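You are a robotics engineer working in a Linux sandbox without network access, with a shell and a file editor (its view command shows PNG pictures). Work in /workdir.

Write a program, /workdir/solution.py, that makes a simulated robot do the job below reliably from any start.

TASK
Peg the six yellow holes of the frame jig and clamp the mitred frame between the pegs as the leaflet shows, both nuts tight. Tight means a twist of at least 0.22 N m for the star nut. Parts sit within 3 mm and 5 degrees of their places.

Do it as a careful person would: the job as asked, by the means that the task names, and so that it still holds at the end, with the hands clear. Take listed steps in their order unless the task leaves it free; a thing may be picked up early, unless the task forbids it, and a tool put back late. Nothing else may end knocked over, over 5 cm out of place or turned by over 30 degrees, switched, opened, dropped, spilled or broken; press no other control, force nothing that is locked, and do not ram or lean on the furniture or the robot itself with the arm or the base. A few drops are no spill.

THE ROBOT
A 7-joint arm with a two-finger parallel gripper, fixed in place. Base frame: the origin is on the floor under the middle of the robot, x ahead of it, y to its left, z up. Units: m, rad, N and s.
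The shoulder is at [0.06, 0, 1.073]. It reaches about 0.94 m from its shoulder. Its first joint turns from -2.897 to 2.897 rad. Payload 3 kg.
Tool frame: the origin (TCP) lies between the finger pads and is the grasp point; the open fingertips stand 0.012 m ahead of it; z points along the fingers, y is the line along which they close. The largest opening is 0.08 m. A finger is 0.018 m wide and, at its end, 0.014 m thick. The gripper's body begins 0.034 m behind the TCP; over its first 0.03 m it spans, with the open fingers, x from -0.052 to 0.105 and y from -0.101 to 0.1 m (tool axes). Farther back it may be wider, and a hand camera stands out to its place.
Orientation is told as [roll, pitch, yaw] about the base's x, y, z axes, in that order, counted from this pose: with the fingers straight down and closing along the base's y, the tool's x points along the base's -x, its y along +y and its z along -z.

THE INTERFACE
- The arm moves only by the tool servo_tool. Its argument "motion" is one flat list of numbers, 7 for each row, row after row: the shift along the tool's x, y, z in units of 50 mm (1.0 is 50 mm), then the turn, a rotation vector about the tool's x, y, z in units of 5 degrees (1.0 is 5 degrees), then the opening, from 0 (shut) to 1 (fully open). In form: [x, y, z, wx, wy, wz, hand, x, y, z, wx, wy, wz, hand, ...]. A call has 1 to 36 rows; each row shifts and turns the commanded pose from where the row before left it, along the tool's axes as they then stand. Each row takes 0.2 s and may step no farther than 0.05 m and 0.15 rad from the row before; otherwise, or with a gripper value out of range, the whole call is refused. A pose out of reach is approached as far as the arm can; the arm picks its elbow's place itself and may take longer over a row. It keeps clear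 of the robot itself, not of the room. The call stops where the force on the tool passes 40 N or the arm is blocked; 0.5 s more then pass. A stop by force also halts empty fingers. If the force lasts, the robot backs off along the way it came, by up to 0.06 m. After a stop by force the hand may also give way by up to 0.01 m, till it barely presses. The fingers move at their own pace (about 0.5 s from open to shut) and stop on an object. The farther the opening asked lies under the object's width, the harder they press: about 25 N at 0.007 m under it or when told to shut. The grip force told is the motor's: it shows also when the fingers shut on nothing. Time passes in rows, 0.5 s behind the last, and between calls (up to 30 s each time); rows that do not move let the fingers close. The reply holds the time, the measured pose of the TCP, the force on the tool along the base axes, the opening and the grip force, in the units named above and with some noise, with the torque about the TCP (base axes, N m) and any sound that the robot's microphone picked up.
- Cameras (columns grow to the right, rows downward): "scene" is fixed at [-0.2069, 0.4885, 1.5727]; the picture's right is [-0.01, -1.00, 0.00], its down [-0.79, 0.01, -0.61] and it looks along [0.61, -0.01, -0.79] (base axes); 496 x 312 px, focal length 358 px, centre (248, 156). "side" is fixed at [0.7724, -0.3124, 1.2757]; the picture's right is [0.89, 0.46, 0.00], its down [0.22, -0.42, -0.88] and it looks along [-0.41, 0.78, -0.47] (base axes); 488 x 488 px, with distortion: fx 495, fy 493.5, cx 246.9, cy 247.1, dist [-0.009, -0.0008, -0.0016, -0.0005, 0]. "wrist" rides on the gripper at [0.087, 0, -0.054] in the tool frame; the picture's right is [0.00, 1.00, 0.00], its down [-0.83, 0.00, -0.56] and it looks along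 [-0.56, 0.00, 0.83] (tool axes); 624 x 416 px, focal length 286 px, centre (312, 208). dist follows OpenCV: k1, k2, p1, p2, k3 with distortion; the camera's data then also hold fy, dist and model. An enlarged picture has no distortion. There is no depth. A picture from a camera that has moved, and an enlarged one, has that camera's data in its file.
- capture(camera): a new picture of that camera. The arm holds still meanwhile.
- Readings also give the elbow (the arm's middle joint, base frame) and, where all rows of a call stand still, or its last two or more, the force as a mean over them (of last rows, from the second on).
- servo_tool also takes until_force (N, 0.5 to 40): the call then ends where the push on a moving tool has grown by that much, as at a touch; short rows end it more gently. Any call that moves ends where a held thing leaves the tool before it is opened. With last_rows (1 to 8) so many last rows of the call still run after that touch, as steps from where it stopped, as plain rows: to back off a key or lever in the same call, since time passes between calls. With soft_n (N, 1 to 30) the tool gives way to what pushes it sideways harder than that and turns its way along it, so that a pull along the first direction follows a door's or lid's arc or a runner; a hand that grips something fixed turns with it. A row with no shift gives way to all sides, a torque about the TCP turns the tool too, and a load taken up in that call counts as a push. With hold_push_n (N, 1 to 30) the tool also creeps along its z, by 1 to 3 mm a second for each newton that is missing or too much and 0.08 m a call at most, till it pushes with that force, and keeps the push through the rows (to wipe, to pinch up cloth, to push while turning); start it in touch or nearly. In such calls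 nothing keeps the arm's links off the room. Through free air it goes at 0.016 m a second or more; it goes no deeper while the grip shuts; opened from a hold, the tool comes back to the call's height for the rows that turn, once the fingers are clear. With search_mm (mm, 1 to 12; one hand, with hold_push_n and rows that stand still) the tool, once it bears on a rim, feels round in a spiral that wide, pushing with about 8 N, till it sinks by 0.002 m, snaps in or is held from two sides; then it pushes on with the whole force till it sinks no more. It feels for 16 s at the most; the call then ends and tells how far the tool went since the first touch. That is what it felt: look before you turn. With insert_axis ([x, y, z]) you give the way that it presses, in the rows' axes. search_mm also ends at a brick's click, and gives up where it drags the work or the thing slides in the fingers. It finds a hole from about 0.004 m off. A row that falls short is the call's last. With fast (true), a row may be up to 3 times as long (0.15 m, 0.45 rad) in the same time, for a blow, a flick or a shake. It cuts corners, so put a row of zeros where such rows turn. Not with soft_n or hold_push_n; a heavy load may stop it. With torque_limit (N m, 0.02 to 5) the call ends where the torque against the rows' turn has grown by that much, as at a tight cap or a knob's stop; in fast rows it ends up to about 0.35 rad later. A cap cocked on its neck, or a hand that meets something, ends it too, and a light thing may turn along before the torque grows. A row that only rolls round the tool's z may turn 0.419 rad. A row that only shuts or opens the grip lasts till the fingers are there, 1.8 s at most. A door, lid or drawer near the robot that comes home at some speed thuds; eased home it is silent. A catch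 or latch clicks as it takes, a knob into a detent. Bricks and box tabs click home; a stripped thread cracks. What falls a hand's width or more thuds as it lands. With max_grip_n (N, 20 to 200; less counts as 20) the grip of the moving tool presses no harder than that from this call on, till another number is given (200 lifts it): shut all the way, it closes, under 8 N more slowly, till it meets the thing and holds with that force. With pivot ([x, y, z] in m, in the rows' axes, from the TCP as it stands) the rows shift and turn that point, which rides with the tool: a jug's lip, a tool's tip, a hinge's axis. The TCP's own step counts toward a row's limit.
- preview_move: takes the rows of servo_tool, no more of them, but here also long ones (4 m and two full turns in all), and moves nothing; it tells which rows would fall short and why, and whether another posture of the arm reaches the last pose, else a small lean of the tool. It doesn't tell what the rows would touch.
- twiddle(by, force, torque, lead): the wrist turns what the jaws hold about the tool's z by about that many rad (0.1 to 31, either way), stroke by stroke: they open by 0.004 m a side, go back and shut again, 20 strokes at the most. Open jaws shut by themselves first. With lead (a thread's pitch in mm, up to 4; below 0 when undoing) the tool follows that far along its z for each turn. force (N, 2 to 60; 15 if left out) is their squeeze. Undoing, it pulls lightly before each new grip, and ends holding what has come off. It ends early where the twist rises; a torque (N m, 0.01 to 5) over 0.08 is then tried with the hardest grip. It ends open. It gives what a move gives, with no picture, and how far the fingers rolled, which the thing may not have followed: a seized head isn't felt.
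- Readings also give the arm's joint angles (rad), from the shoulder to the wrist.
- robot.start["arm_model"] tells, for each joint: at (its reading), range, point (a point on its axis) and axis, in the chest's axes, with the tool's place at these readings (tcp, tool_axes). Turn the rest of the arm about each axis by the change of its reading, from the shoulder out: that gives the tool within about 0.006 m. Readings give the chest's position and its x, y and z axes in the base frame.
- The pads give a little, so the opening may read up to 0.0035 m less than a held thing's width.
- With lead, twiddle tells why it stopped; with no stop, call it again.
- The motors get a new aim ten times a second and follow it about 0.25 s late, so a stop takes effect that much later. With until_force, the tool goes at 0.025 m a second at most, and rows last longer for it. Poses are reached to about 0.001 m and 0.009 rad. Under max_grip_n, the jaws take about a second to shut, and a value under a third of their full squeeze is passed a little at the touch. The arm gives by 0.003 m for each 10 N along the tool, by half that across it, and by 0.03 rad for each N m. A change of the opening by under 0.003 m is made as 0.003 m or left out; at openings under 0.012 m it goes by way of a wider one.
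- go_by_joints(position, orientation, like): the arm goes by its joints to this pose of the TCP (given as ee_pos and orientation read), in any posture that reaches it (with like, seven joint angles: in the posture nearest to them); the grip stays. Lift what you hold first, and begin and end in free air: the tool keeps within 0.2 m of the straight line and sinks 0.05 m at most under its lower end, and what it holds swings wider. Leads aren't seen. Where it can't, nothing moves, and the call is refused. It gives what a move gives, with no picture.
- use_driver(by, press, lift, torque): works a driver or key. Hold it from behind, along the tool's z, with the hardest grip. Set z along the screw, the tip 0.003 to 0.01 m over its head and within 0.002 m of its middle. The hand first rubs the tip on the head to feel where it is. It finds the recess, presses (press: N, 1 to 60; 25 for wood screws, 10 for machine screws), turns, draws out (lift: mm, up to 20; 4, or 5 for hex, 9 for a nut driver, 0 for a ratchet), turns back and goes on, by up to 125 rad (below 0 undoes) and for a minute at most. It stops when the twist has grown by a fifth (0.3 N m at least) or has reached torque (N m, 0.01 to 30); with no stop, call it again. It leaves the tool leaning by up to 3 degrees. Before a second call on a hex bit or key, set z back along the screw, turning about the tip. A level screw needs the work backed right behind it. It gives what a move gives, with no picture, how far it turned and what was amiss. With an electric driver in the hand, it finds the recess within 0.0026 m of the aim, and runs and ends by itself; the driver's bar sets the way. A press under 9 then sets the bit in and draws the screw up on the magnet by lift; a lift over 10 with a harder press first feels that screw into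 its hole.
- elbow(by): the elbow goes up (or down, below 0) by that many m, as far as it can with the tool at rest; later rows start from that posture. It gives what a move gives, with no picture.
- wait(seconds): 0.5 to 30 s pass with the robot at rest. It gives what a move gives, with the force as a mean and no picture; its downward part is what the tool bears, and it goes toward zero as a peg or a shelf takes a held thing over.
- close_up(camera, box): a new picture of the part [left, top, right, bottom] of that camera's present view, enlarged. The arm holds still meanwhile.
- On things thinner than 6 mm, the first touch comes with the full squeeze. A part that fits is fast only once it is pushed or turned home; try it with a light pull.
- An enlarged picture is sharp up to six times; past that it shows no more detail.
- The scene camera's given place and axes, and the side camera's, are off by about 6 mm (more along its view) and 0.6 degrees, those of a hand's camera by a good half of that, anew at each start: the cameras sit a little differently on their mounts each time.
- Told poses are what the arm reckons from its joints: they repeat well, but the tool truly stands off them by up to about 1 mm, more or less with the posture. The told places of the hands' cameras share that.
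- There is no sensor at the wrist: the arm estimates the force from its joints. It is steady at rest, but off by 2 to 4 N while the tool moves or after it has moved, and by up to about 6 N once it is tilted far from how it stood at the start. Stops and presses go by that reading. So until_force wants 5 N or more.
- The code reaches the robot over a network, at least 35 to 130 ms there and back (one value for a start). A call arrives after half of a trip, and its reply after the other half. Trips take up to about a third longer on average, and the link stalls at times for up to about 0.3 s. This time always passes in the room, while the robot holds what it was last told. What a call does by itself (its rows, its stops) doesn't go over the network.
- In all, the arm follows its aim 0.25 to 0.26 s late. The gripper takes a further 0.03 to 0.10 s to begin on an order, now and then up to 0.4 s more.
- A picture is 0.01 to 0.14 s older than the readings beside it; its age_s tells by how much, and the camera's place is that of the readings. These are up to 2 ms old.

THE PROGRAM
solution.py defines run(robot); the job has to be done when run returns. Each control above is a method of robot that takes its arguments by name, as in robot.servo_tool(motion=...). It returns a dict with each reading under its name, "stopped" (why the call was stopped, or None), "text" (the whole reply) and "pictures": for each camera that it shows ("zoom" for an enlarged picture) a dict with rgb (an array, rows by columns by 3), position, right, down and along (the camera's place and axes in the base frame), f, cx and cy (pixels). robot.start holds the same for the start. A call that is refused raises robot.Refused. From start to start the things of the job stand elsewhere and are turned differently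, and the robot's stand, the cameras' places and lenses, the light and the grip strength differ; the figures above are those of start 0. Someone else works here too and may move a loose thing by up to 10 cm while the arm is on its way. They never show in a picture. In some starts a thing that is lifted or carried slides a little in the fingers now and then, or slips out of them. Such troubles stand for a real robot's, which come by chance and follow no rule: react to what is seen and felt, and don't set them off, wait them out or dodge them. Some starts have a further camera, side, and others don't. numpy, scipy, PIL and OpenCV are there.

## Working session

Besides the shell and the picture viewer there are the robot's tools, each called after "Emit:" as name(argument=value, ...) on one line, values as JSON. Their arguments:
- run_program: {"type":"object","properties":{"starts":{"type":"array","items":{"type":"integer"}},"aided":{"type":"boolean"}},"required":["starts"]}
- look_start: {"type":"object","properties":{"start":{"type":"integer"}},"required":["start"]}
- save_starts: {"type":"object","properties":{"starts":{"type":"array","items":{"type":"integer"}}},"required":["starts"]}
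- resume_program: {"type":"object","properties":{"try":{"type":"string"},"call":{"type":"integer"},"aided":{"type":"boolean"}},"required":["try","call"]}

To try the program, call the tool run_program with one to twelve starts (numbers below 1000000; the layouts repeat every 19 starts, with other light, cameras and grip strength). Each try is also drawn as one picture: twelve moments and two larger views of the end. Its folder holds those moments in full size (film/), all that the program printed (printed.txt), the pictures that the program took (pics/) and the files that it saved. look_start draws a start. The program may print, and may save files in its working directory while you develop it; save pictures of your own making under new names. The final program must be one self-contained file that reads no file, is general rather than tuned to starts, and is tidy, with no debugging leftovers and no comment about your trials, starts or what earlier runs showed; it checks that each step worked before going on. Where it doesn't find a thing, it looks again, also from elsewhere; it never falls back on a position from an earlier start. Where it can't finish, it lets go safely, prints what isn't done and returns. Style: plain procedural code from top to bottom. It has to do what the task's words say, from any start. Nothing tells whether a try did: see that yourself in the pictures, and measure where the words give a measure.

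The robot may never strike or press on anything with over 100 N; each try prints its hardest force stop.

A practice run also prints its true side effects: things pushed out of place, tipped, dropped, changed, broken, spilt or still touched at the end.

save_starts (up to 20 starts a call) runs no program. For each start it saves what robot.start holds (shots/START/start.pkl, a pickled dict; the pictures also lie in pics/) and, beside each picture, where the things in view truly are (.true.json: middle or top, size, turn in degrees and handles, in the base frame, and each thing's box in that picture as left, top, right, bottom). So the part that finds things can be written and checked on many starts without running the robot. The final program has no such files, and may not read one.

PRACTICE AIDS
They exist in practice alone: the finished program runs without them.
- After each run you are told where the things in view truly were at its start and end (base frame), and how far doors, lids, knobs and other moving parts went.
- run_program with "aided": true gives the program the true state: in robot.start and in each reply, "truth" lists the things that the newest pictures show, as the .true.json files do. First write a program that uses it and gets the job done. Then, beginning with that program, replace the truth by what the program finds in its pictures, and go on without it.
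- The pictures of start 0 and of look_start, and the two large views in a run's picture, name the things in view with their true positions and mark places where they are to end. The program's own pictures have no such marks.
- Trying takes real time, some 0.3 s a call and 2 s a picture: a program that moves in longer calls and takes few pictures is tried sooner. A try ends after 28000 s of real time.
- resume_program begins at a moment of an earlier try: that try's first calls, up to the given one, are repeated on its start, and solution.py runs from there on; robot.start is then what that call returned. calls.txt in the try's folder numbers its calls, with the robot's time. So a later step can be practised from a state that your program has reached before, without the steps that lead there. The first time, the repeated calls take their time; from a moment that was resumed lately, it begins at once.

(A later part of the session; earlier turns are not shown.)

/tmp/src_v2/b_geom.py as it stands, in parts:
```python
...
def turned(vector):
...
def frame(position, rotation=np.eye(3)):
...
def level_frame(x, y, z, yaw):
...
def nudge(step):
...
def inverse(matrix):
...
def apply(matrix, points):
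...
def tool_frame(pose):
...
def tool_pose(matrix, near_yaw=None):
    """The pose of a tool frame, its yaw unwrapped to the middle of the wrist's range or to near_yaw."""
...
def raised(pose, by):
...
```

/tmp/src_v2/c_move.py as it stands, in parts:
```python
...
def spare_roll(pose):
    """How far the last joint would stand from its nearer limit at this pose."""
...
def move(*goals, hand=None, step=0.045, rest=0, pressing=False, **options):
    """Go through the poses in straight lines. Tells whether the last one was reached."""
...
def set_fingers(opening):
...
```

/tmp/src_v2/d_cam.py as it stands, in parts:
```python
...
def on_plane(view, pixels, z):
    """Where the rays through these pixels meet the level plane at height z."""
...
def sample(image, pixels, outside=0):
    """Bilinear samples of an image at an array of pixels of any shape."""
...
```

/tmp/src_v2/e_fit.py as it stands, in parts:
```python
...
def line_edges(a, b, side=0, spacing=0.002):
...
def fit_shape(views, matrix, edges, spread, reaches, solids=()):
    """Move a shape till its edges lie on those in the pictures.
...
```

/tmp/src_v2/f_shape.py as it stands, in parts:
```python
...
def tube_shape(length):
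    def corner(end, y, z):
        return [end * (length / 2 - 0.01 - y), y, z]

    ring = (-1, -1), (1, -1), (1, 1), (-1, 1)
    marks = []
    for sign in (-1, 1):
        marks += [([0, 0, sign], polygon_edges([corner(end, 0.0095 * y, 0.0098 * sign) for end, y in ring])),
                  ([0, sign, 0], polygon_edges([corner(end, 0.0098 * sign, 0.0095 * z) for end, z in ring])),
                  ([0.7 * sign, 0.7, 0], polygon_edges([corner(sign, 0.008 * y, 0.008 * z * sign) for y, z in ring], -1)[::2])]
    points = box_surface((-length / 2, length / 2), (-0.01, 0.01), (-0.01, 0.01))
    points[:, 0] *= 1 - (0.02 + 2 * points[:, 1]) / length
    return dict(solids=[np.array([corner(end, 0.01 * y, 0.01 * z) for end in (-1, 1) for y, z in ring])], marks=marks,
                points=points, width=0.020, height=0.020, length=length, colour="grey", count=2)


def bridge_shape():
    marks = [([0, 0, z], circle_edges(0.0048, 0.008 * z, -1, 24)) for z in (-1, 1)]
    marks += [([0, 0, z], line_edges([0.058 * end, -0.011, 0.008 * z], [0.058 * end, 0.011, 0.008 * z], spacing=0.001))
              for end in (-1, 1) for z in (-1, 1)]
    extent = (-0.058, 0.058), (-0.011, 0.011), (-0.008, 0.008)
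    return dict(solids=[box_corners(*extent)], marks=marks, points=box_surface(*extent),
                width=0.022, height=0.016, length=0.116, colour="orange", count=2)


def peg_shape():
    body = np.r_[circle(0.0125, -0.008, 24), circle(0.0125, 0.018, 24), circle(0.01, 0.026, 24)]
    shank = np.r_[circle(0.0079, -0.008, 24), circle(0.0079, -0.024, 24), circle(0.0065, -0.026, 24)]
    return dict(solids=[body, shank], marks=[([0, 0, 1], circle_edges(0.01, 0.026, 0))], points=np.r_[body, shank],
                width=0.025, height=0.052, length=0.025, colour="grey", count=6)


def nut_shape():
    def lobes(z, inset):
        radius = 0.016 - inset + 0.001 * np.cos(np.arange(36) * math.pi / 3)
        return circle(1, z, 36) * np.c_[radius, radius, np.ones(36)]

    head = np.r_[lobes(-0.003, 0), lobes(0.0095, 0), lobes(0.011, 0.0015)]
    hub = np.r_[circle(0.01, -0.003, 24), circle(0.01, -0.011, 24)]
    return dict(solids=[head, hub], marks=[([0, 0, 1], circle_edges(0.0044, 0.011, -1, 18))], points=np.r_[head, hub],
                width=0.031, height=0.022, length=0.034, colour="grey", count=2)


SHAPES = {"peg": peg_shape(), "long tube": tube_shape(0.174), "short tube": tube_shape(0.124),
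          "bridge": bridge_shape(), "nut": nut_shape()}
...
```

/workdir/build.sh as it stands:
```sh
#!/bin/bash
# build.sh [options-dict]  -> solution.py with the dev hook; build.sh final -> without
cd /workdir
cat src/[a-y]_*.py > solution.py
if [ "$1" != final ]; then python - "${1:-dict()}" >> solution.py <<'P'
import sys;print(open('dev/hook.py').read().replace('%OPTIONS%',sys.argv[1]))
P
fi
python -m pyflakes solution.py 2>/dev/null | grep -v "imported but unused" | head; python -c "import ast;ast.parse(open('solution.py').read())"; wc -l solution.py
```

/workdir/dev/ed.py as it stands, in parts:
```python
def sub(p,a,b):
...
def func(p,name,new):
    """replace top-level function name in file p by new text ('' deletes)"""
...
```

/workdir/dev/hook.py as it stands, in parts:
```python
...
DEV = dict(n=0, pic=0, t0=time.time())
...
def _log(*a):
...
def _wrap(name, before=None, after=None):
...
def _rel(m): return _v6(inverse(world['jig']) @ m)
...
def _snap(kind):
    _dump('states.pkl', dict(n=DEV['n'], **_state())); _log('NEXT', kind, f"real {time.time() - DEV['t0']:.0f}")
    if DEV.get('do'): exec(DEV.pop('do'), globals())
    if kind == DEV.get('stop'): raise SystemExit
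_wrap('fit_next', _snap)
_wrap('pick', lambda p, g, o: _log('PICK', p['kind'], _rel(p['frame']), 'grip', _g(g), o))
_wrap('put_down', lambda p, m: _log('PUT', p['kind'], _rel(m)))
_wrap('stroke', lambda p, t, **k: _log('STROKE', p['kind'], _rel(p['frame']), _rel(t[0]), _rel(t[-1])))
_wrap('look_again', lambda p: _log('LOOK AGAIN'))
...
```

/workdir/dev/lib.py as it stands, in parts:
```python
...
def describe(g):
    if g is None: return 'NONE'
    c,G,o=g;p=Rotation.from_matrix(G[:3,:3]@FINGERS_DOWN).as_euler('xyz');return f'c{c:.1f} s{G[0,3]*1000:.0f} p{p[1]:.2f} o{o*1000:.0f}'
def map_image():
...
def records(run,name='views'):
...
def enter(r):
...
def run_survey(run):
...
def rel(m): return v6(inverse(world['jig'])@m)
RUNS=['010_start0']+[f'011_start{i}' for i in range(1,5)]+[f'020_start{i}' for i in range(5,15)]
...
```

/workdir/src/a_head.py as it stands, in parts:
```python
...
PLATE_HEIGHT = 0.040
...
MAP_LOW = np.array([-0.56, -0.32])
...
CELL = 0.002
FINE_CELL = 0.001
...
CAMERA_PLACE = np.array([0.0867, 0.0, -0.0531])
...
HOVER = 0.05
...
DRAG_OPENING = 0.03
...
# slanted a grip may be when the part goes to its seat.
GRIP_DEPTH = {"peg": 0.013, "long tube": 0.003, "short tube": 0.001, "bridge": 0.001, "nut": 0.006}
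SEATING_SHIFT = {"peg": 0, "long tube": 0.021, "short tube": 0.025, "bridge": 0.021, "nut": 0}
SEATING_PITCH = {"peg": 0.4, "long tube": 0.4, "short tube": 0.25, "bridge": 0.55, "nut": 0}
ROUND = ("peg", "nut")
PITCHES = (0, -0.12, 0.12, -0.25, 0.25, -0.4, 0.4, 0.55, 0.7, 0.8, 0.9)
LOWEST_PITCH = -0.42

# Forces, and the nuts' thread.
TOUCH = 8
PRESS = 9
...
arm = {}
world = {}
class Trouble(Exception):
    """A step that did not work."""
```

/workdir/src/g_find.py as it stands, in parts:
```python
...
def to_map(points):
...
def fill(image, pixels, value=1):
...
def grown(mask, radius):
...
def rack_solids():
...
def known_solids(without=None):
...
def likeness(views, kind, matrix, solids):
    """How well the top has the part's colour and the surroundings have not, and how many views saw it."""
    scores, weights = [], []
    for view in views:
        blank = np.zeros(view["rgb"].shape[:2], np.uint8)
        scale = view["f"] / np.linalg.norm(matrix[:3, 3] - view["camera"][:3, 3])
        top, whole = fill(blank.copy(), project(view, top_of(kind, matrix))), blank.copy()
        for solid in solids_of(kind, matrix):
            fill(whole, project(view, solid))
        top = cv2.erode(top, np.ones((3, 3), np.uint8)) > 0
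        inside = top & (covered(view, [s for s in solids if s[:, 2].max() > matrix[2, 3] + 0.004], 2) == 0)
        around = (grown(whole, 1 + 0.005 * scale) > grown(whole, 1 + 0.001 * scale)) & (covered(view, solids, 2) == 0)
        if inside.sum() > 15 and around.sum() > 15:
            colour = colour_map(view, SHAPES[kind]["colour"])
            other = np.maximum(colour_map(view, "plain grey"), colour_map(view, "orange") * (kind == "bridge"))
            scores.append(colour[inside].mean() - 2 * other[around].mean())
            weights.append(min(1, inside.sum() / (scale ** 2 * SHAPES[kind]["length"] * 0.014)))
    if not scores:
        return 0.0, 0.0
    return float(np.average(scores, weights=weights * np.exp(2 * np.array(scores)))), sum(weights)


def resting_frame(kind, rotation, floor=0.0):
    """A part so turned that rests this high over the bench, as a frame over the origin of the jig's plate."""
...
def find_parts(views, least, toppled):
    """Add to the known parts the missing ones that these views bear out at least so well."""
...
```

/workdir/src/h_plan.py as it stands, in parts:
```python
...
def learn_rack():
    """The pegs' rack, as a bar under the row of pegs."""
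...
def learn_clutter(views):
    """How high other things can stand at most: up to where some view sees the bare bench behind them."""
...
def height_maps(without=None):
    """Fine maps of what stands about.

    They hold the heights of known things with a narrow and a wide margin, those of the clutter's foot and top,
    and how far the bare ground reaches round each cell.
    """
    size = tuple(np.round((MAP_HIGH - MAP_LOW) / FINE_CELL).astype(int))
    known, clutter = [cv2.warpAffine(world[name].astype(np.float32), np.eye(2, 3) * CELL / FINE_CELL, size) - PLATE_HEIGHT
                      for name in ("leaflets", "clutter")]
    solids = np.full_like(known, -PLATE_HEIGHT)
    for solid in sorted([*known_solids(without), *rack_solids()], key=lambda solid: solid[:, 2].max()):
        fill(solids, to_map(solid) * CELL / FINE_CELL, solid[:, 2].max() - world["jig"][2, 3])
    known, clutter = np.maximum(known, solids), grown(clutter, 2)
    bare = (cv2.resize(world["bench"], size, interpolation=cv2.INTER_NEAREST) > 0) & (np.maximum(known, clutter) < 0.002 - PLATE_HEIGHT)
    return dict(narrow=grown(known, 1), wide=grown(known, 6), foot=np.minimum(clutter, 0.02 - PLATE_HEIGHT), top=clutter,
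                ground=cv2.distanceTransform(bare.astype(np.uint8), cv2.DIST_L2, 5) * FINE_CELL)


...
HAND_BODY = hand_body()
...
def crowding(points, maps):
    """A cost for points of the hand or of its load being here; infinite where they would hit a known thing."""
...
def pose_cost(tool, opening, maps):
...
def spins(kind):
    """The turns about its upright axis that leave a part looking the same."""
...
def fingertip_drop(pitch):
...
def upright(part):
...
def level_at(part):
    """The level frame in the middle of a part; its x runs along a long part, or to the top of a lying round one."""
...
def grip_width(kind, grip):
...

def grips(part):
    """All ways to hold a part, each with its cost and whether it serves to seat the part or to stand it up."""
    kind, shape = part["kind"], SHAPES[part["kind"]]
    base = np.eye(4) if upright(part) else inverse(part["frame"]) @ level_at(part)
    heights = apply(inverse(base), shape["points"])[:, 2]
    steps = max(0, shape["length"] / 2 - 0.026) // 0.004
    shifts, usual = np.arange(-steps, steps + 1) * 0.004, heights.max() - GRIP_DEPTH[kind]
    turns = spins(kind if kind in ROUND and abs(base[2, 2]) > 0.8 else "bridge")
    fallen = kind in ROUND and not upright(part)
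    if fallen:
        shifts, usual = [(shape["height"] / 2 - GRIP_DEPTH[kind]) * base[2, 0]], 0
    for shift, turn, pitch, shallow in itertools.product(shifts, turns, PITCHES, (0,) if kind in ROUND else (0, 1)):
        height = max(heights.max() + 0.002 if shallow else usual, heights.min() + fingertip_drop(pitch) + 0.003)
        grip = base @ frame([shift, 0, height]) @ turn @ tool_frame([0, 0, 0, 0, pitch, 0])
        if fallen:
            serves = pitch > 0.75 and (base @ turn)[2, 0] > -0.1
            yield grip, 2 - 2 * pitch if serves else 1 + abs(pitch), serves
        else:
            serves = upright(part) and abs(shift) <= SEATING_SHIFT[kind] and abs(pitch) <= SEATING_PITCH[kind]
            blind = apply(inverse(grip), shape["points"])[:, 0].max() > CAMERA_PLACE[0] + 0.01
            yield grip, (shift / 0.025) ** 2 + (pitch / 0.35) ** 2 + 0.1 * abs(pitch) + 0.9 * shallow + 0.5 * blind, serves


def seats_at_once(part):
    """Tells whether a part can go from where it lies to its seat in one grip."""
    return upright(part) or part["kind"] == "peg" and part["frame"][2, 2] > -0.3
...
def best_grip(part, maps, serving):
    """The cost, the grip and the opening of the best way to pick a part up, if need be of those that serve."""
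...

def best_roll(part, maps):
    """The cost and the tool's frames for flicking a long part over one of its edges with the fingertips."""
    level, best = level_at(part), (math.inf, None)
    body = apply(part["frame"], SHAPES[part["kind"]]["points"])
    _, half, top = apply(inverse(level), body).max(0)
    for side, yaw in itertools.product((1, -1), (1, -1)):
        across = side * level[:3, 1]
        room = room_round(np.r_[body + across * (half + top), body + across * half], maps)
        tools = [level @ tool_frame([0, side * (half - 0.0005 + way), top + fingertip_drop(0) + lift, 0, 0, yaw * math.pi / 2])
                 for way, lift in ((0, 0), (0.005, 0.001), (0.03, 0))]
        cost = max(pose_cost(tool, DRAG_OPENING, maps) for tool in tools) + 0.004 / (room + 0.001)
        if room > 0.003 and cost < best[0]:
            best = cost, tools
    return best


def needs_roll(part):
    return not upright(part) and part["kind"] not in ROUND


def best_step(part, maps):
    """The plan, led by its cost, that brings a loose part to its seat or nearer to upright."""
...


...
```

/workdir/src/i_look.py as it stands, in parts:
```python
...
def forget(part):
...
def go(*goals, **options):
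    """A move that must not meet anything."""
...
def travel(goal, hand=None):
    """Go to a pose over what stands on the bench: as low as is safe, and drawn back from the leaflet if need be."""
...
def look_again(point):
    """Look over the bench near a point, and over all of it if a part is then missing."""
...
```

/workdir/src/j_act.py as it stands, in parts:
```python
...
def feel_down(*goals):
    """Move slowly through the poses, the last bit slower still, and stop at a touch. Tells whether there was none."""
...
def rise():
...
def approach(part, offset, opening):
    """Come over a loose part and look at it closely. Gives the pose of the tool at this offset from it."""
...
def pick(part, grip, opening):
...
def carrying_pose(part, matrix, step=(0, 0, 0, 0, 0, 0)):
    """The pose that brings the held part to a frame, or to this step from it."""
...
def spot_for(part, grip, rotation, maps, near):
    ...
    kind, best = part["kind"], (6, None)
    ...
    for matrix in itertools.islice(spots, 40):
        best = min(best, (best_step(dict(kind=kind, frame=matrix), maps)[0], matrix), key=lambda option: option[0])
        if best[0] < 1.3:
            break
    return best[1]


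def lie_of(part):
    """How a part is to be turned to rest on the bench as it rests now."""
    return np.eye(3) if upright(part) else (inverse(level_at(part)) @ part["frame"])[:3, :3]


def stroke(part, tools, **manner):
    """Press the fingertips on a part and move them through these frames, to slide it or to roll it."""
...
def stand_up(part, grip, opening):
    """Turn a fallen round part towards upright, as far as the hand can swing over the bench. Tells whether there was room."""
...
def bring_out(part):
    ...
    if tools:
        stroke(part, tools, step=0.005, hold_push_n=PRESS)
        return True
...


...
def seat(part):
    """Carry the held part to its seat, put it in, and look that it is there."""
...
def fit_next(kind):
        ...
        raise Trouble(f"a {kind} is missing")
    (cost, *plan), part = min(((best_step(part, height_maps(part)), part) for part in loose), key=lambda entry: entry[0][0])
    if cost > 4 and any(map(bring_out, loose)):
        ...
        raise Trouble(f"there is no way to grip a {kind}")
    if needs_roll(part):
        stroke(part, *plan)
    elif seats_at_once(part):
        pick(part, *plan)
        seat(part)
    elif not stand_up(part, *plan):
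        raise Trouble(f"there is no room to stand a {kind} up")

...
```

View /workdir/v.png

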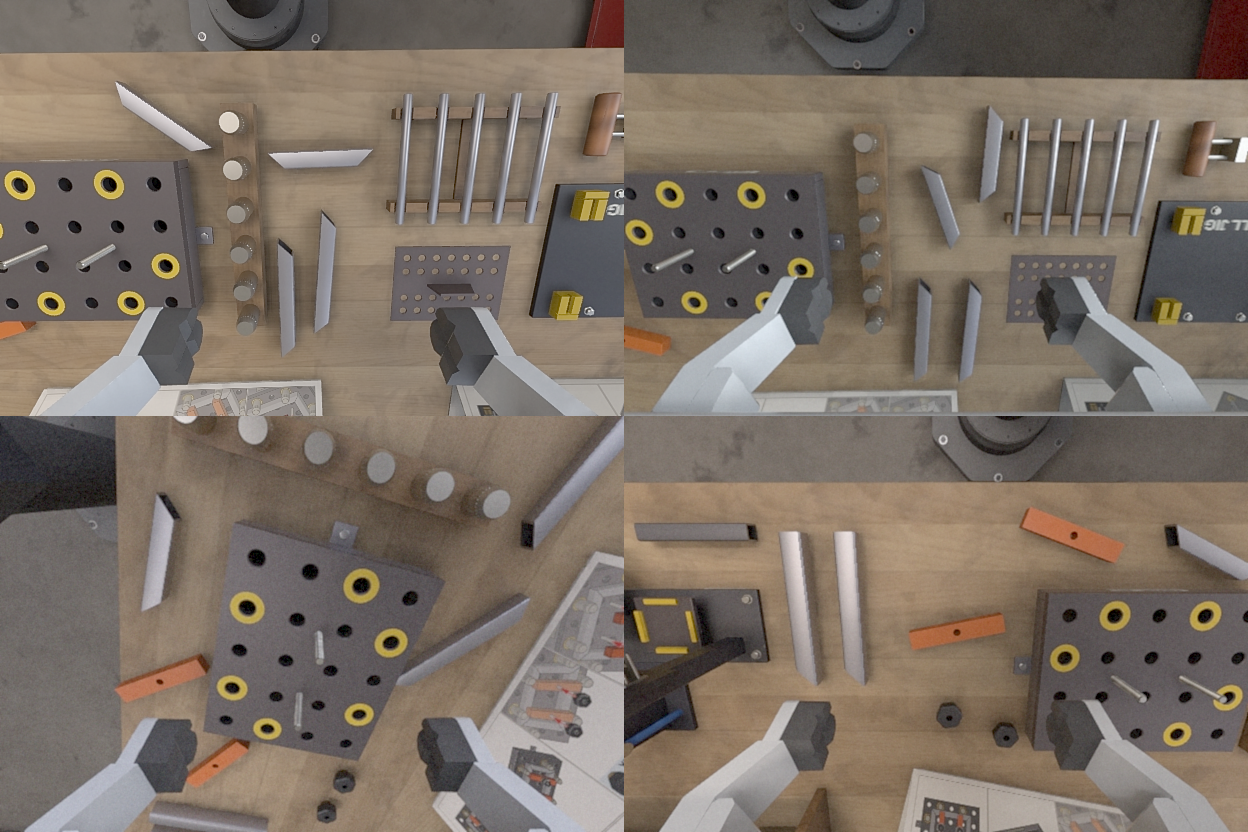

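```bash
cd /workdir; cat > dev/x3.py <<'E'
exec(open('/workdir/dev/lib.py').read())
for run in RUNS[::2]+['020_start12']:
    views=run_survey(run);find_parts(views,0.8,False);learn_rack();learn_clutter(views)
    b=world['bench'];ys=[round((MAP_LOW[1]+CELL*(np.argmax(b[:,int((x-MAP_LOW[0])/CELL)])-0.5))*1000) for x in (-0.4,-0.2,0,0.2,0.4)]
    m,sup,n=fit_shape(views,world['jig']@frame([0,ys[2]/1000,-0.04]),lambda *a:line_edges([-0.4,0,0],[0.4,0,0],0,0.005),[1e-6,0.02,1e-6,1e-6,1e-6,0.05],(8,4,2))
    print(run,ys,rel(m)[[1,5]],round(sup,2))
E
python dev/x3.py
```

```text
010_start0 [-221, -221, -221, -221, -221] [-218.9   -0. ] 1.0
011_start2 [-221, -221, -221, -221, -221] [-219.1   -0. ] 0.98
011_start4 [-221, -221, -221, -221, -221] [-219.3    0. ] 0.89
020_start6 [-221, -223, -223, -223, -221] [-218.8    0. ] 1.0
020_start8 [-221, -221, -221, -221, -221] [-218.9    0. ] 1.0
020_start10 [-221, -221, -221, -221, -221] [-219.2    0. ] 1.0
020_start12 [-221, -221, -221, -221, -221] [-219.2    0.1] 0.89
020_start14 [-221, -223, -223, -221, -221] [-218.8    0. ] 1.0
020_start12 [-221, -221, -221, -221, -221] [-219.2    0.1] 0.89
```

```bash
cd /workdir; cat > /tmp/e.py <<'E'
exec(open('dev/ed.py').read())
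sub('a_head.py','LOWEST_PITCH = -0.42\n','LOWEST_PITCH = -0.42\nROLLS = np.linspace(0, 1.25, 6)\nSTAND_RADIUS = 0.31\n')
sub('f_shape.py','length=length, colour="grey", count=2)','length=length, span=length / 2 - 0.026, colour="grey", count=2)')
sub('f_shape.py','length=0.116, colour','length=0.116, span=0.044, colour')
sub('f_shape.py','length=0.025, colour','length=0.025, span=0, colour')
sub('f_shape.py','length=0.034, colour','length=0.034, span=0, colour')
sub('h_plan.py','''    solids = np.full_like(known, -PLATE_HEIGHT)
    for solid in sorted([*known_solids(without), *rack_solids()], key=lambda solid: solid[:, 2].max()):
        fill(solids, to_map(solid) * CELL / FINE_CELL, solid[:, 2].max() - world["jig"][2, 3])
    known, clutter = np.maximum(known, solids), grown(clutter, 2)
    bare = (cv2.resize(world["bench"], size, interpolation=cv2.INTER_NEAREST) > 0) & (np.maximum(known, clutter) < 0.002 - PLATE_HEIGHT)
''','''    bench = cv2.resize(world["bench"], size, interpolation=cv2.INTER_NEAREST) > 0
    before_bench = (bench.cumsum(0) == 0) & bench.any(0)
    known[before_bench] = clutter[before_bench] = -0.2
    solids = np.full_like(known, -1)
    for solid in sorted([*known_solids(without), *rack_solids()], key=lambda solid: solid[:, 2].max()):
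        fill(solids, to_map(solid) * CELL / FINE_CELL, solid[:, 2].max() - world["jig"][2, 3])
    known, clutter = np.maximum(known, solids), grown(clutter, 2)
    bare = bench & (np.maximum(known, clutter) < 0.002 - PLATE_HEIGHT)
''')
func('h_plan.py','grips','''
def grips(part):
    """All ways to hold a part, each with its cost and whether it serves to seat the part or to set it upright."""
    kind, shape = part["kind"], SHAPES[part["kind"]]
    base = np.eye(4) if upright(part) else inverse(part["frame"]) @ level_at(part)
    heights = apply(inverse(base), shape["points"])[:, 2]
    steps = round(shape["span"] / 0.004)
    shifts, usual = np.arange(-steps, steps + 1) * 0.004, heights.max() - GRIP_DEPTH[kind]
    turns = spins(kind if kind in ROUND and abs(base[2, 2]) > 0.8 else "bridge")
    if kind in ROUND and not upright(part):
        shifts, usual = [(shape["height"] / 2 - GRIP_DEPTH[kind]) * base[2, 0]], 0
    for shift, turn, pitch, shallow in itertools.product(shifts, turns, PITCHES, (0,) if kind in ROUND else (0, 1)):
        height = max(heights.max() + 0.002 if shallow else usual, heights.min() + fingertip_drop(pitch) + 0.003)
        grip = base @ frame([shift, 0, height]) @ turn @ tool_frame([0, 0, 0, 0, pitch, 0])
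        cost = (shift / 0.025) ** 2 + (pitch / 0.35) ** 2 + 0.1 * abs(pitch) + 0.9 * shallow
        if upright(part):
            end_unseen = apply(inverse(grip), shape["points"])[:, 0].max() > CAMERA_PLACE[0] + 0.01
            yield grip, cost + 0.5 * end_unseen, abs(shift) <= SEATING_SHIFT[kind] and abs(pitch) <= SEATING_PITCH[kind]
        elif kind in ROUND:
            serves = pitch > 0.75 and (base @ turn)[2, 0] > -0.1
            yield grip, 2 - 2 * pitch if serves else 1 + abs(pitch), serves
        else:
            serves = -shift * turn[0, 0] > 0.034 and pitch <= 0
            yield grip, 50 * abs(abs(shift) - 0.044) + 2 * abs(pitch + 0.25) + shallow if serves else cost, serves
''')
func('h_plan.py','best_roll','''
def rolling_frames(part, grip, maps):
    """The frames through which a long part is rolled from its side, with the held end out over the bench's edge.

    The last is the one in which it then lies flat. Gives None if there is no room.
    """
    kind, shift, options = part["kind"], grip[0, 3], []
    points, opening = SHAPES[kind]["points"], grip_width(kind, grip) + 0.02
    for x, slant, way, out in itertools.product(np.arange(-0.3, 0.31, 0.025), (0, 0.3, -0.3, 0.55, -0.55), (1, -1), (0.015, 0.021)):
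        edge = MAP_LOW[1] + CELL * world["bench"][:, round((x - MAP_LOW[0]) / CELL)].argmax()
        level = world["jig"] @ level_frame(x, edge - out, 0, slant - math.copysign(math.pi / 2, shift)) @ frame([-shift, 0, 0])
        frames = [level @ resting_frame(kind, turned([way * roll, 0, 0]) @ lie_of(part)) for roll in (*ROLLS, math.pi / 2)]
        footing = abs(shift) * math.cos(slant) - out
        if footing > 0.013 and spare_roll(tool_pose(frames[0] @ grip)) > 1.4:
            tools = [frames[0] @ grip, frames[3] @ grip, frames[-2] @ grip, frames[-2] @ grip @ frame([0, 0, -0.035])]
            hand = apply(tools[-1], HAND_BODY)
            over_stand = hand[np.linalg.norm(hand[:, :2], axis=1) < STAND_RADIUS, 2] < frames[0][2, 3] + 0.02
            if not over_stand.any() and crowding(apply(frames[-1], points) + [0, 0, 0.003], maps) < 0.1:
                cost = max(pose_cost(tool, opening, maps) for tool in tools) - 30 * min(footing, 0.025)
                options.append((cost + 0.5 * np.linalg.norm((frames[0] - part["frame"])[:3, 3]), frames))
    options = [(cost + best_grip(dict(kind=kind, frame=flat_frame(kind, frames[-1])), maps, True)[0], frames)
               for cost, frames in sorted(options, key=lambda option: option[0])[:10] if cost < 3]
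    return min(options, key=lambda option: option[0], default=(0, None))[1]


def flat_frame(kind, matrix):
    """The upright frame of a long part that lies flat; upside down it looks the same."""
    return matrix if matrix[2, 2] > 0 else matrix @ nudge([0, 0, 0, 0, math.pi, 0])
''')
sub('h_plan.py','flat_frame(kind, frames[-1])','frames[-1]')
sub('h_plan.py','''        footing = abs''','''        frames[-1] = right_way_up(frames[-1])
        footing = abs''')
sub('h_plan.py','def flat_frame(kind, matrix):','def right_way_up(matrix):')
func('h_plan.py','needs_roll','')
func('h_plan.py','best_step','''
def lie_of(part):
    """How a part is to be turned to rest on the bench as it rests now."""
    return np.eye(3) if upright(part) else (inverse(level_at(part)) @ part["frame"])[:3, :3]
''')
func('j_act.py','lie_of','')
sub('j_act.py','best_step(dict(kind=kind, frame=matrix), maps)','best_grip(dict(kind=kind, frame=matrix), maps, True)')
func('j_act.py','stroke','''
def drag(part, tools):
    """Press the fingertips on a part and slide it by moving them through these frames."""
    pose = approach(part, inverse(part["frame"]) @ tools[0], DRAG_OPENING)
    forget(part)
    if feel_down(raised(pose, 0.003)):
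        move(rest=8, hold_push_n=PRESS, pressing=True)
        if arm["pose"][2] > pose[2] - 0.004:
            way = [arm["aim"] + np.r_[(tool - tools[0])[:3, 3], 0, 0, 0] for tool in tools[1:]]
            move(*way, step=0.005, hold_push_n=PRESS, pressing=True)
    arm["aim"] = arm["pose"].copy()
    rise()
    look_again(arm["pose"])


def roll_over(part, grip, opening):
    """Lay a long part flat. The hand can roll that far only beyond the bench's edge. Tells whether there was room."""
    frames = rolling_frames(part, grip, height_maps(part))
    if frames is None:
        return False
    pick(part, grip, opening)
    travel(raised(tool_pose(frames[0] @ part["grip"]), HOVER))
    poses = [carrying_pose(part, matrix) for matrix in frames[:-1]]
    go(*[raised(pose, 0.018) for pose in poses], step=0.02)
    feel_down(raised(poses[-1], -0.001))
    set_fingers(grip_width(part["kind"], grip) + 0.02)
    part["frame"], arm["held"] = frames[-1], None
    back = tool_pose(tool_frame(arm["aim"]) @ frame([0, 0, -0.035]), arm["aim"][5])
    go(back, back, raised(back, 0.13), raised(poses[0], 0.13), step=0.025)
    look_again(part["frame"][:3, 3])
    return True
''')
sub('j_act.py','stroke(part, tools, step=0.005, hold_push_n=PRESS)','drag(part, tools)')
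sub('j_act.py','best_step(part, height_maps(part))','best_grip(part, height_maps(part), True)')
sub('j_act.py','''    if needs_roll(part):
        stroke(part, *plan)
    elif seats_at_once(part):
        pick(part, *plan)
        seat(part)
    elif not stand_up(part, *plan):
        raise Trouble(f"there is no room to stand a {kind} up")''','''    if seats_at_once(part):
        pick(part, *plan)
        seat(part)
    elif not (stand_up if kind in ROUND else roll_over)(part, *plan):
        raise Trouble(f"there is no room to set a {kind} upright")''')
sub('g_find.py','''        if inside.sum() > 15 and around.sum() > 15:
''','''        if "bench" in world:
            ground = on_plane(view, np.argwhere(around)[:, ::-1], world["jig"][2, 3] - PLATE_HEIGHT)
            around[around] = sample(world["bench"], to_map(ground)) > 0
        if inside.sum() > 15 and around.sum() > 15:
''')
E
python /tmp/e.py; sed -i "s/^_wrap('stroke', lambda p, t, \*\*k:/_wrap('drag', lambda p, t:/" dev/hook.py; cat >> dev/hook.py <<'E'
_wrap('rolling_frames', None, lambda r, c, t, *a: _log('ROLL', r and (_rel(r[0]), _rel(r[-2])), f'{t:.1f}s'))
E
./build.sh; cat > dev/x4.py <<'E'
exec(open('/workdir/dev/lib.py').read())
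for run in RUNS[::2]:
    SS=records(run,'states')
    for kind in ('long tube','short tube','bridge'):
        s=[s for s in SS if all(p['seat'] is not None for p in s['world']['parts'] if list(SHAPES).index(p['kind'])<list(SHAPES).index(kind))]
        if not s: continue
        enter(s[0]);out=[]
        for p in [p for p in world['parts'] if p['kind']==kind]:
            f0=p['frame'];p['frame']=frame([*f0[:2,3],world['jig'][2,3]],f0[:3,:3])@resting_frame(kind,turned([np.random.choice([-1,1])*math.pi/2,0,0]))
            maps=height_maps(p);c,G,o=best_grip(p,maps,True);t=time.time()
            fr=rolling_frames(p,G,maps) if G is not None else None
            out.append(f"c{c:.1f} "+('' if G is None else f"s{G[0,3]*1000:.0f} p{tool_pose(p['frame']@G)[4]:.2f} {None if fr is None else rel(fr[-1])[[0,1,5]].round()} {time.time()-t:.0f}s"))
            p['frame']=f0
        print(run[4:],kind[:5],*out,sep=' | ')
E
python dev/x4.py
```

```text
1734 solution.py
start0 | long  | c0.0 s-44 p-0.25 [-150. -197.   90.] 1s | c2.8 s-44 p0.00 [-263. -193.  107.] 1s
start0 | short | c0.8 s36 p-0.25 [-319. -204.  -58.] 2s | c0.4 s-36 p-0.25 [-269. -204.  122.] 2s
start0 | bridg | c0.0 s44 p-0.25 [ 198. -198.   58.] 1s | c1.7 s-44 p-0.25 [ 275. -197.  -90.] 1s
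start2 | long  | c2.1 s-44 p-0.00 [-113. -193.  -73.] 1s | c0.0 s-44 p-0.25 [-298. -198.  -58.] 1s
start4 | long  | c0.0 s44 p-0.25 [-323. -198.  -58.] 1s | cinf 
start4 | short | c0.4 s-36 p-0.25 [-319. -204.  -58.] 2s | c3.3 s-36 p-0.25 [ 244. -204. -122.] 2s
start6 | long  | c0.8 s40 p-0.00 [-262. -199.  -73.] 1s | c0.0 s-44 p-0.25 [-323. -200.  -58.] 1s
start6 | short | c0.4 s-36 p-0.25 [-319. -206.  122.] 2s | cinf 
start6 | bridg | c0.3 s44 p-0.12 [ 248. -200.   58.] 1s | c0.1 s-44 p-0.25 [ 248. -200.   58.] 1s
start8 | long  | c0.0 s-44 p-0.25 [ 100. -197.   90.] 1s | c0.6 s40 p-0.25 [ 100. -201.  -90.] 1s
start8 | short | c0.4 s-36 p-0.25 [-250. -205.   90.] 2s | c0.4 s-36 p-0.25 [-319. -204.  -58.] 2s
start8 | bridg | c0.0 s-44 p-0.25 [ 200. -197.  -90.] 1s | c0.0 s-44 p-0.25 [ 300. -197.   90.] 1s
start10 | long  | c0.3 s-44 p-0.25 [-273. -198.  122.] 1s | c0.4 s-52 p-0.25 [-252. -191.  122.] 1s
start10 | short | c0.4 s36 p-0.25 [-319. -204.  122.] 2s | c0.4 s-36 p-0.25 [-269. -204.  122.] 2s
start10 | bridg | cinf  | c1.7 s-44 p-0.25 [ 175. -197.   90.] 1s
start12 | long  | c0.3 s44 p-0.25 [-150. -197.   90.] 1s | c0.0 s44 p-0.25 [-223. -198.  -58.] 1s
start14 | long  | c1.2 s48 p-0.12 [ 139. -195. -107.] 1s | c0.6 s48 p-0.25 [ 100. -195.  -90.] 1s
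start14 | short | c0.4 s36 p-0.25 [ 100. -207.   90.] 1s | c0.4 s36 p-0.25 [ 100. -207.   90.] 1s
```

```bash
cd /workdir; python - <<'E'
s=open('dev/hook.py').read()
s=s.replace("""    if kind == DEV.get('stop'): raise SystemExit
""","""    if kind == DEV.get('stop'): raise SystemExit
    if DEV.get('each'): exec(DEV['each'], dict(globals(), G=globals(), kind=kind))
""")
open('dev/hook.py','w').write(s)
E
cat > dev/do_over.py <<'E'
if kind in ('long tube','short tube','bridge') and kind not in DEV.setdefault('done',[]):
    DEV['done'].append(kind);up=G['upright'];G['upright']=lambda p:False
    try:
        o=[(best_grip(p,height_maps(p),True),p) for p in world['parts'] if p['kind']==kind and p['seat'] is None]
        (c,g,w),p=min(o,key=lambda e:e[0][0]);_log('KNOCK OVER',kind,c)
        if c<4: roll_over(p,g,w)
    finally: G['upright']=up
E
./build.sh "dict(stop='nut',patience=6,each=open('/workdir/dev/do_over.py').read())"; cat > sm.sh <<'E'
#!/bin/bash
# sm.sh run pattern : filtered summary for each start of a batch
for d in runs/$1*; do echo "== $d"; grep -v "     " $d/log.txt | grep -E "$2" | cut -c1-${3:-150}; done
E
chmod +x sm.sh
```

```text
1735 solution.py
```

Emit:
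run_program(starts=[15,16,17,18,21], aided=true)

```text
start 15: the program ran to its end; ended at 29 s after 18 calls; force stops 0; side effects: none; picture: runs/021_start15/film.png
truly, at the start (base frame, m): locating peg middle [0.156, 0.417, 0.772], turned -45.0 degrees; locating peg middle [0.19, 0.451, 0.772], turned -45.0 degrees; locating peg middle [0.223, 0.485, 0.772], turned -45.0 degrees; locating peg middle [0.257, 0.519, 0.772], turned -45.0 degrees; locating peg middle [0.291, 0.553, 0.772], turned -45.0 degrees; locating peg middle [0.325, 0.587, 0.772], turned -45.0 degrees; long mitred tube middle [0.243, 0.574, 0.75], turned 48.0 degrees; long mitred tube middle [0.183, 0.654, 0.75], turned -126.0 degrees; short mitred tube middle [0.267, 0.322, 0.75], turned -34.0 degrees; short mitred tube middle [0.369, 0.699, 0.75], turned 157.0 degrees; clamp bridge middle [0.393, 0.151, 0.748], turned 45.0 degrees; clamp bridge middle [0.724, 0.234, 0.748], turned -137.0 degrees; star nut middle [0.474, 0.214, 0.751], turned -139.0 degrees; star nut middle [0.572, 0.242, 0.751], turned -171.0 degrees; pointed upright middle [0.589, 0.08, 0.752], turned -45.0 degrees; left fixture clamp lever middle [0.676, -0.047, 0.892], turned to 98.0 degrees (shut 0.0, open 98.0)
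truly, at the end (base frame, m): locating peg middle [0.156, 0.417, 0.772], turned -45.0 degrees; locating peg middle [0.19, 0.451, 0.772], turned -45.0 degrees; locating peg middle [0.223, 0.485, 0.772], turned -45.0 degrees; locating peg middle [0.257, 0.519, 0.772], turned -45.0 degrees; locating peg middle [0.291, 0.553, 0.772], turned -45.0 degrees; locating peg middle [0.325, 0.587, 0.772], turned -45.0 degrees; long mitred tube middle [0.243, 0.574, 0.75], turned 48.0 degrees; long mitred tube middle [0.183, 0.654, 0.75], turned -126.0 degrees; short mitred tube middle [0.267, 0.322, 0.75], turned -34.0 degrees; short mitred tube middle [0.369, 0.699, 0.75], turned 157.0 degrees; clamp bridge middle [0.393, 0.151, 0.748], turned 45.0 degrees; clamp bridge middle [0.724, 0.234, 0.748], turned -137.0 degrees; star nut middle [0.474, 0.214, 0.751], turned -139.0 degrees; star nut middle [0.572, 0.242, 0.751], turned -171.0 degrees; grill rod middle [0.053, 0.583, 0.76], turned 45.0 degrees; grill rod middle [0.025, 0.612, 0.76], turned 45.0 degrees
truly, parts that move: left fixture clamp lever turns from 0 (shut) to 98 (open) degrees: 98 at the start, 98 to 98 on the way, 98 at the end
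"solution.py", line 1608, in fit_next
    pick(part, *plan)
    ~~~~^^^^^^^^^^^^^
  File "solution.py", line 1683, in g
    t = time.process_time(); r = f(*a, **k)
                                 ~^^^^^^^^^
  File "solution.py", line 1366, in pick
    pose = approach(part, grip, opening)
  File "solution.py", line 1354, in approach
    if not confirm(part, [capture()], 0.004):
           ~~~~~~~^^^^^^^^^^^^^^^^^^^^^^^^^^
  File "solution.py", line 1682, in g
    c = before(*a, **k) if before else None
        ~~~~~~^^^^^^^^^
TypeError: <lambda>() takes 2 positional arguments but 3 were given

start 16: the program ran to its end; ended at 30 s after 18 calls; force stops 0; side effects: none; picture: runs/021_start16/film.png
truly, at the start (base frame, m): locating peg middle [0.156, 0.488, 0.772], turned -45.0 degrees; locating peg middle [0.19, 0.522, 0.772], turned -45.0 degrees; locating peg middle [0.223, 0.556, 0.772], turned -45.0 degrees; locating peg middle [0.257, 0.59, 0.772], turned -45.0 degrees; locating peg middle [0.291, 0.624, 0.772], turned -45.0 degrees; locating peg middle [0.325, 0.658, 0.772], turned -45.0 degrees; long mitred tube middle [0.269, 0.67, 0.75], turned 48.0 degrees; long mitred tube middle [0.23, 0.767, 0.75], turned -133.0 degrees; short mitred tube middle [0.126, 0.54, 0.75], turned 48.0 degrees; short mitred tube middle [0.125, 0.635, 0.75], turned -154.0 degrees; clamp bridge middle [0.302, 0.314, 0.748], turned -117.0 degrees; clamp bridge middle [0.454, 0.207, 0.748], turned -96.0 degrees; star nut middle [0.566, 0.312, 0.751], turned -46.0 degrees; star nut middle [0.654, 0.382, 0.751], turned -124.0 degrees
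truly, at the end (base frame, m): locating peg middle [0.156, 0.488, 0.772], turned -45.0 degrees; locating peg middle [0.19, 0.522, 0.772], turned -45.0 degrees; locating peg middle [0.223, 0.556, 0.772], turned -45.0 degrees; locating peg middle [0.257, 0.59, 0.772], turned -45.0 degrees; locating peg middle [0.291, 0.624, 0.772], turned -45.0 degrees; locating peg middle [0.325, 0.658, 0.772], turned -45.0 degrees; long mitred tube middle [0.269, 0.67, 0.75], turned 48.0 degrees; long mitred tube middle [0.23, 0.767, 0.75], turned -133.0 degrees; short mitred tube middle [0.126, 0.54, 0.75], turned 48.0 degrees; short mitred tube middle [0.125, 0.635, 0.75], turned -154.0 degrees; clamp bridge middle [0.302, 0.314, 0.748], turned -117.0 degrees; clamp bridge middle [0.454, 0.207, 0.748], turned -96.0 degrees; star nut middle [0.566, 0.312, 0.751], turned -46.0 degrees; star nut middle [0.654, 0.382, 0.751], turned -124.0 degrees; leaflet middle [0.55, 0.697, 0.873], turned -41.0 degrees; grill rod middle [0.053, 0.654, 0.76], turned 45.0 degrees
truly, parts that move: left fixture clamp lever turns from 0 (shut) to 98 (open) degrees: 98 at the start, 98 to 98 on the way, 98 at the end
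"solution.py", line 1608, in fit_next
    pick(part, *plan)
    ~~~~^^^^^^^^^^^^^
  File "solution.py", line 1683, in g
    t = time.process_time(); r = f(*a, **k)
                                 ~^^^^^^^^^
  File "solution.py", line 1366, in pick
    pose = approach(part, grip, opening)
  File "solution.py", line 1354, in approach
    if not confirm(part, [capture()], 0.004):
           ~~~~~~~^^^^^^^^^^^^^^^^^^^^^^^^^^
  File "solution.py", line 1682, in g
    c = before(*a, **k) if before else None
        ~~~~~~^^^^^^^^^
TypeError: <lambda>() takes 2 positional arguments but 3 were given

start 17: the program ran to its end; ended at 30 s after 18 calls; force stops 0; side effects: none; picture: runs/021_start17/film.png
truly, at the start (base frame, m): locating peg middle [0.262, 0.453, 0.772], turned -45.0 degrees; locating peg middle [0.296, 0.486, 0.772], turned -45.0 degrees; locating peg middle [0.33, 0.52, 0.772], turned -45.0 degrees; locating peg middle [0.363, 0.554, 0.772], turned -45.0 degrees; locating peg middle [0.397, 0.588, 0.772], turned -45.0 degrees; locating peg middle [0.431, 0.622, 0.772], turned -45.0 degrees; long mitred tube middle [0.703, 0.432, 0.75], turned 92.0 degrees; long mitred tube middle [0.346, 0.644, 0.75], turned -122.0 degrees; short mitred tube middle [0.6, 0.582, 0.75], turned 124.0 degrees; short mitred tube middle [0.175, 0.536, 0.75], turned 46.0 degrees; clamp bridge middle [0.323, 0.372, 0.748], turned 98.0 degrees; clamp bridge middle [0.576, 0.203, 0.748], turned -164.0 degrees; star nut middle [0.632, 0.26, 0.751], turned 174.0 degrees; star nut middle [0.723, 0.295, 0.751], turned -62.0 degrees
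truly, at the end (base frame, m): locating peg middle [0.262, 0.453, 0.772], turned -45.0 degrees; locating peg middle [0.296, 0.486, 0.772], turned -45.0 degrees; locating peg middle [0.33, 0.52, 0.772], turned -45.0 degrees; locating peg middle [0.363, 0.554, 0.772], turned -45.0 degrees; locating peg middle [0.397, 0.588, 0.772], turned -45.0 degrees; locating peg middle [0.431, 0.622, 0.772], turned -45.0 degrees; long mitred tube middle [0.703, 0.432, 0.75], turned 92.0 degrees; long mitred tube middle [0.346, 0.644, 0.75], turned -122.0 degrees; short mitred tube middle [0.6, 0.582, 0.75], turned 124.0 degrees; short mitred tube middle [0.175, 0.536, 0.75], turned 46.0 degrees; clamp bridge middle [0.323, 0.372, 0.748], turned 98.0 degrees; clamp bridge middle [0.576, 0.203, 0.748], turned -164.0 degrees; star nut middle [0.632, 0.26, 0.751], turned 174.0 degrees; star nut middle [0.723, 0.295, 0.751], turned -62.0 degrees; grill rod middle [0.159, 0.619, 0.76], turned 45.0 degrees; grill rod middle [0.131, 0.647, 0.76], turned 45.0 degrees
truly, parts that move: left fixture clamp lever turns from 0 (shut) to 98 (open) degrees: 98 at the start, 98 to 98 on the way, 98 at the end; left fixture clamp plunger slides from -1 (shut) to 14 (open) mm: 12.1 at the start, 12.1 to 12.1 on the way, 12.1 at the end
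"solution.py", line 1608, in fit_next
    pick(part, *plan)
    ~~~~^^^^^^^^^^^^^
  File "solution.py", line 1683, in g
    t = time.process_time(); r = f(*a, **k)
                                 ~^^^^^^^^^
  File "solution.py", line 1366, in pick
    pose = approach(part, grip, opening)
  File "solution.py", line 1354, in approach
    if not confirm(part, [capture()], 0.004):
           ~~~~~~~^^^^^^^^^^^^^^^^^^^^^^^^^^
  File "solution.py", line 1682, in g
    c = before(*a, **k) if before else None
        ~~~~~~^^^^^^^^^
TypeError: <lambda>() takes 2 positional arguments but 3 were given

start 18: the program ran to its end; ended at 54 s after 34 calls; force stops 0; side effects: none; picture: runs/021_start18/film.png
truly, at the start (base frame, m): locating peg middle [0.505, 0.235, 0.772], turned -90.0 degrees; locating peg middle [0.553, 0.235, 0.772], turned -90.0 degrees; locating peg middle [0.601, 0.235, 0.772], turned -90.0 degrees; locating peg middle [0.649, 0.235, 0.772], turned -90.0 degrees; locating peg middle [0.697, 0.235, 0.772], turned -90.0 degrees; locating peg middle [0.745, 0.235, 0.772], turned -90.0 degrees; long mitred tube middle [0.73, 0.281, 0.75], turned 1.0 degrees; long mitred tube middle [0.731, 0.339, 0.75], turned -11.0 degrees; short mitred tube middle [0.444, 0.301, 0.75], turned 96.0 degrees; short mitred tube middle [0.564, 0.309, 0.75], turned 1.0 degrees; clamp bridge middle [0.512, 0.061, 0.748], turned -21.0 degrees; clamp bridge middle [0.577, -0.212, 0.748], turned -55.0 degrees; star nut middle [0.692, -0.174, 0.751], turned 73.0 degrees; star nut middle [0.71, -0.26, 0.751], turned 8.0 degrees; grill rod middle [0.55, 0.425, 0.76], turned 0.0 degrees; grill rod middle [0.55, 0.465, 0.76], turned 0.0 degrees
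truly, at the end (base frame, m): locating peg middle [0.505, 0.235, 0.772], turned -90.0 degrees; locating peg middle [0.553, 0.235, 0.772], turned -90.0 degrees; locating peg middle [0.601, 0.235, 0.772], turned -90.0 degrees; locating peg middle [0.649, 0.235, 0.772], turned -90.0 degrees; locating peg middle [0.697, 0.235, 0.772], turned -90.0 degrees; locating peg middle [0.745, 0.235, 0.772], turned -90.0 degrees; long mitred tube middle [0.73, 0.281, 0.75], turned 1.0 degrees; long mitred tube middle [0.731, 0.339, 0.75], turned -11.0 degrees; short mitred tube middle [0.444, 0.301, 0.75], turned 96.0 degrees; short mitred tube middle [0.564, 0.309, 0.75], turned 1.0 degrees; clamp bridge middle [0.512, 0.061, 0.748], turned -21.0 degrees; clamp bridge middle [0.577, -0.212, 0.748], turned -55.0 degrees; star nut middle [0.692, -0.174, 0.751], turned 73.0 degrees; star nut middle [0.71, -0.26, 0.751], turned 8.0 degrees; leaflet middle [0.947, 0.121, 0.873], turned -94.0 degrees; grill rod middle [0.55, 0.425, 0.76], turned 0.0 degrees
truly, parts that move: left fixture clamp lever turns from 0 (shut) to 98 (open) degrees: 98 at the start, 98 to 98 on the way, 98 at the end
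"solution.py", line 1608, in fit_next
    pick(part, *plan)
    ~~~~^^^^^^^^^^^^^
  File "solution.py", line 1683, in g
    t = time.process_time(); r = f(*a, **k)
                                 ~^^^^^^^^^
  File "solution.py", line 1366, in pick
    pose = approach(part, grip, opening)
  File "solution.py", line 1354, in approach
    if not confirm(part, [capture()], 0.004):
           ~~~~~~~^^^^^^^^^^^^^^^^^^^^^^^^^^
  File "solution.py", line 1682, in g
    c = before(*a, **k) if before else None
        ~~~~~~^^^^^^^^^
TypeError: <lambda>() takes 2 positional arguments but 3 were given

start 21: the program ran to its end; ended at 31 s after 18 calls; force stops 0; side effects: none; picture: runs/021_start21/film.png
truly, at the start (base frame, m): locating peg middle [0.262, 0.523, 0.772], turned -45.0 degrees; locating peg middle [0.296, 0.557, 0.772], turned -45.0 degrees; locating peg middle [0.33, 0.591, 0.772], turned -45.0 degrees; locating peg middle [0.363, 0.625, 0.772], turned -45.0 degrees; locating peg middle [0.397, 0.659, 0.772], turned -45.0 degrees; locating peg middle [0.431, 0.693, 0.772], turned -45.0 degrees; long mitred tube middle [0.355, 0.688, 0.75], turned 46.0 degrees; long mitred tube middle [0.298, 0.714, 0.75], turned 30.0 degrees; short mitred tube middle [0.372, 0.358, 0.75], turned 160.0 degrees; short mitred tube middle [0.202, 0.612, 0.75], turned 107.0 degrees; clamp bridge middle [0.69, 0.478, 0.748], turned -42.0 degrees; clamp bridge middle [0.648, 0.566, 0.748], turned 35.0 degrees; star nut middle [0.596, 0.331, 0.751], turned -62.0 degrees; star nut middle [0.664, 0.252, 0.751], turned -58.0 degrees; pointed upright middle [0.695, 0.186, 0.752], turned -45.0 degrees
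truly, at the end (base frame, m): locating peg middle [0.262, 0.523, 0.772], turned -45.0 degrees; locating peg middle [0.296, 0.557, 0.772], turned -45.0 degrees; locating peg middle [0.33, 0.591, 0.772], turned -45.0 degrees; locating peg middle [0.363, 0.625, 0.772], turned -45.0 degrees; locating peg middle [0.397, 0.659, 0.772], turned -45.0 degrees; locating peg middle [0.431, 0.693, 0.772], turned -45.0 degrees; long mitred tube middle [0.355, 0.688, 0.75], turned 46.0 degrees; long mitred tube middle [0.298, 0.714, 0.75], turned 30.0 degrees; short mitred tube middle [0.372, 0.358, 0.75], turned 160.0 degrees; short mitred tube middle [0.202, 0.612, 0.75], turned 107.0 degrees; clamp bridge middle [0.69, 0.478, 0.748], turned -42.0 degrees; clamp bridge middle [0.648, 0.566, 0.748], turned 35.0 degrees; star nut middle [0.596, 0.331, 0.751], turned -62.0 degrees; star nut middle [0.664, 0.252, 0.751], turned -58.0 degrees; grill rod middle [0.159, 0.689, 0.76], turned 45.0 degrees; grill rod middle [0.131, 0.718, 0.76], turned 45.0 degrees
truly, parts that move: left fixture clamp lever turns from 0 (shut) to 98 (open) degrees: 98 at the start, 98 to 98 on the way, 98 at the end
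"solution.py", line 1608, in fit_next
    pick(part, *plan)
    ~~~~^^^^^^^^^^^^^
  File "solution.py", line 1683, in g
    t = time.process_time(); r = f(*a, **k)
                                 ~^^^^^^^^^
  File "solution.py", line 1366, in pick
    pose = approach(part, grip, opening)
  File "solution.py", line 1354, in approach
    if not confirm(part, [capture()], 0.004):
           ~~~~~~~^^^^^^^^^^^^^^^^^^^^^^^^^^
  File "solution.py", line 1682, in g
    c = before(*a, **k) if before else None
        ~~~~~~^^^^^^^^^
TypeError: <lambda>() takes 2 positional arguments but 3 were given
```

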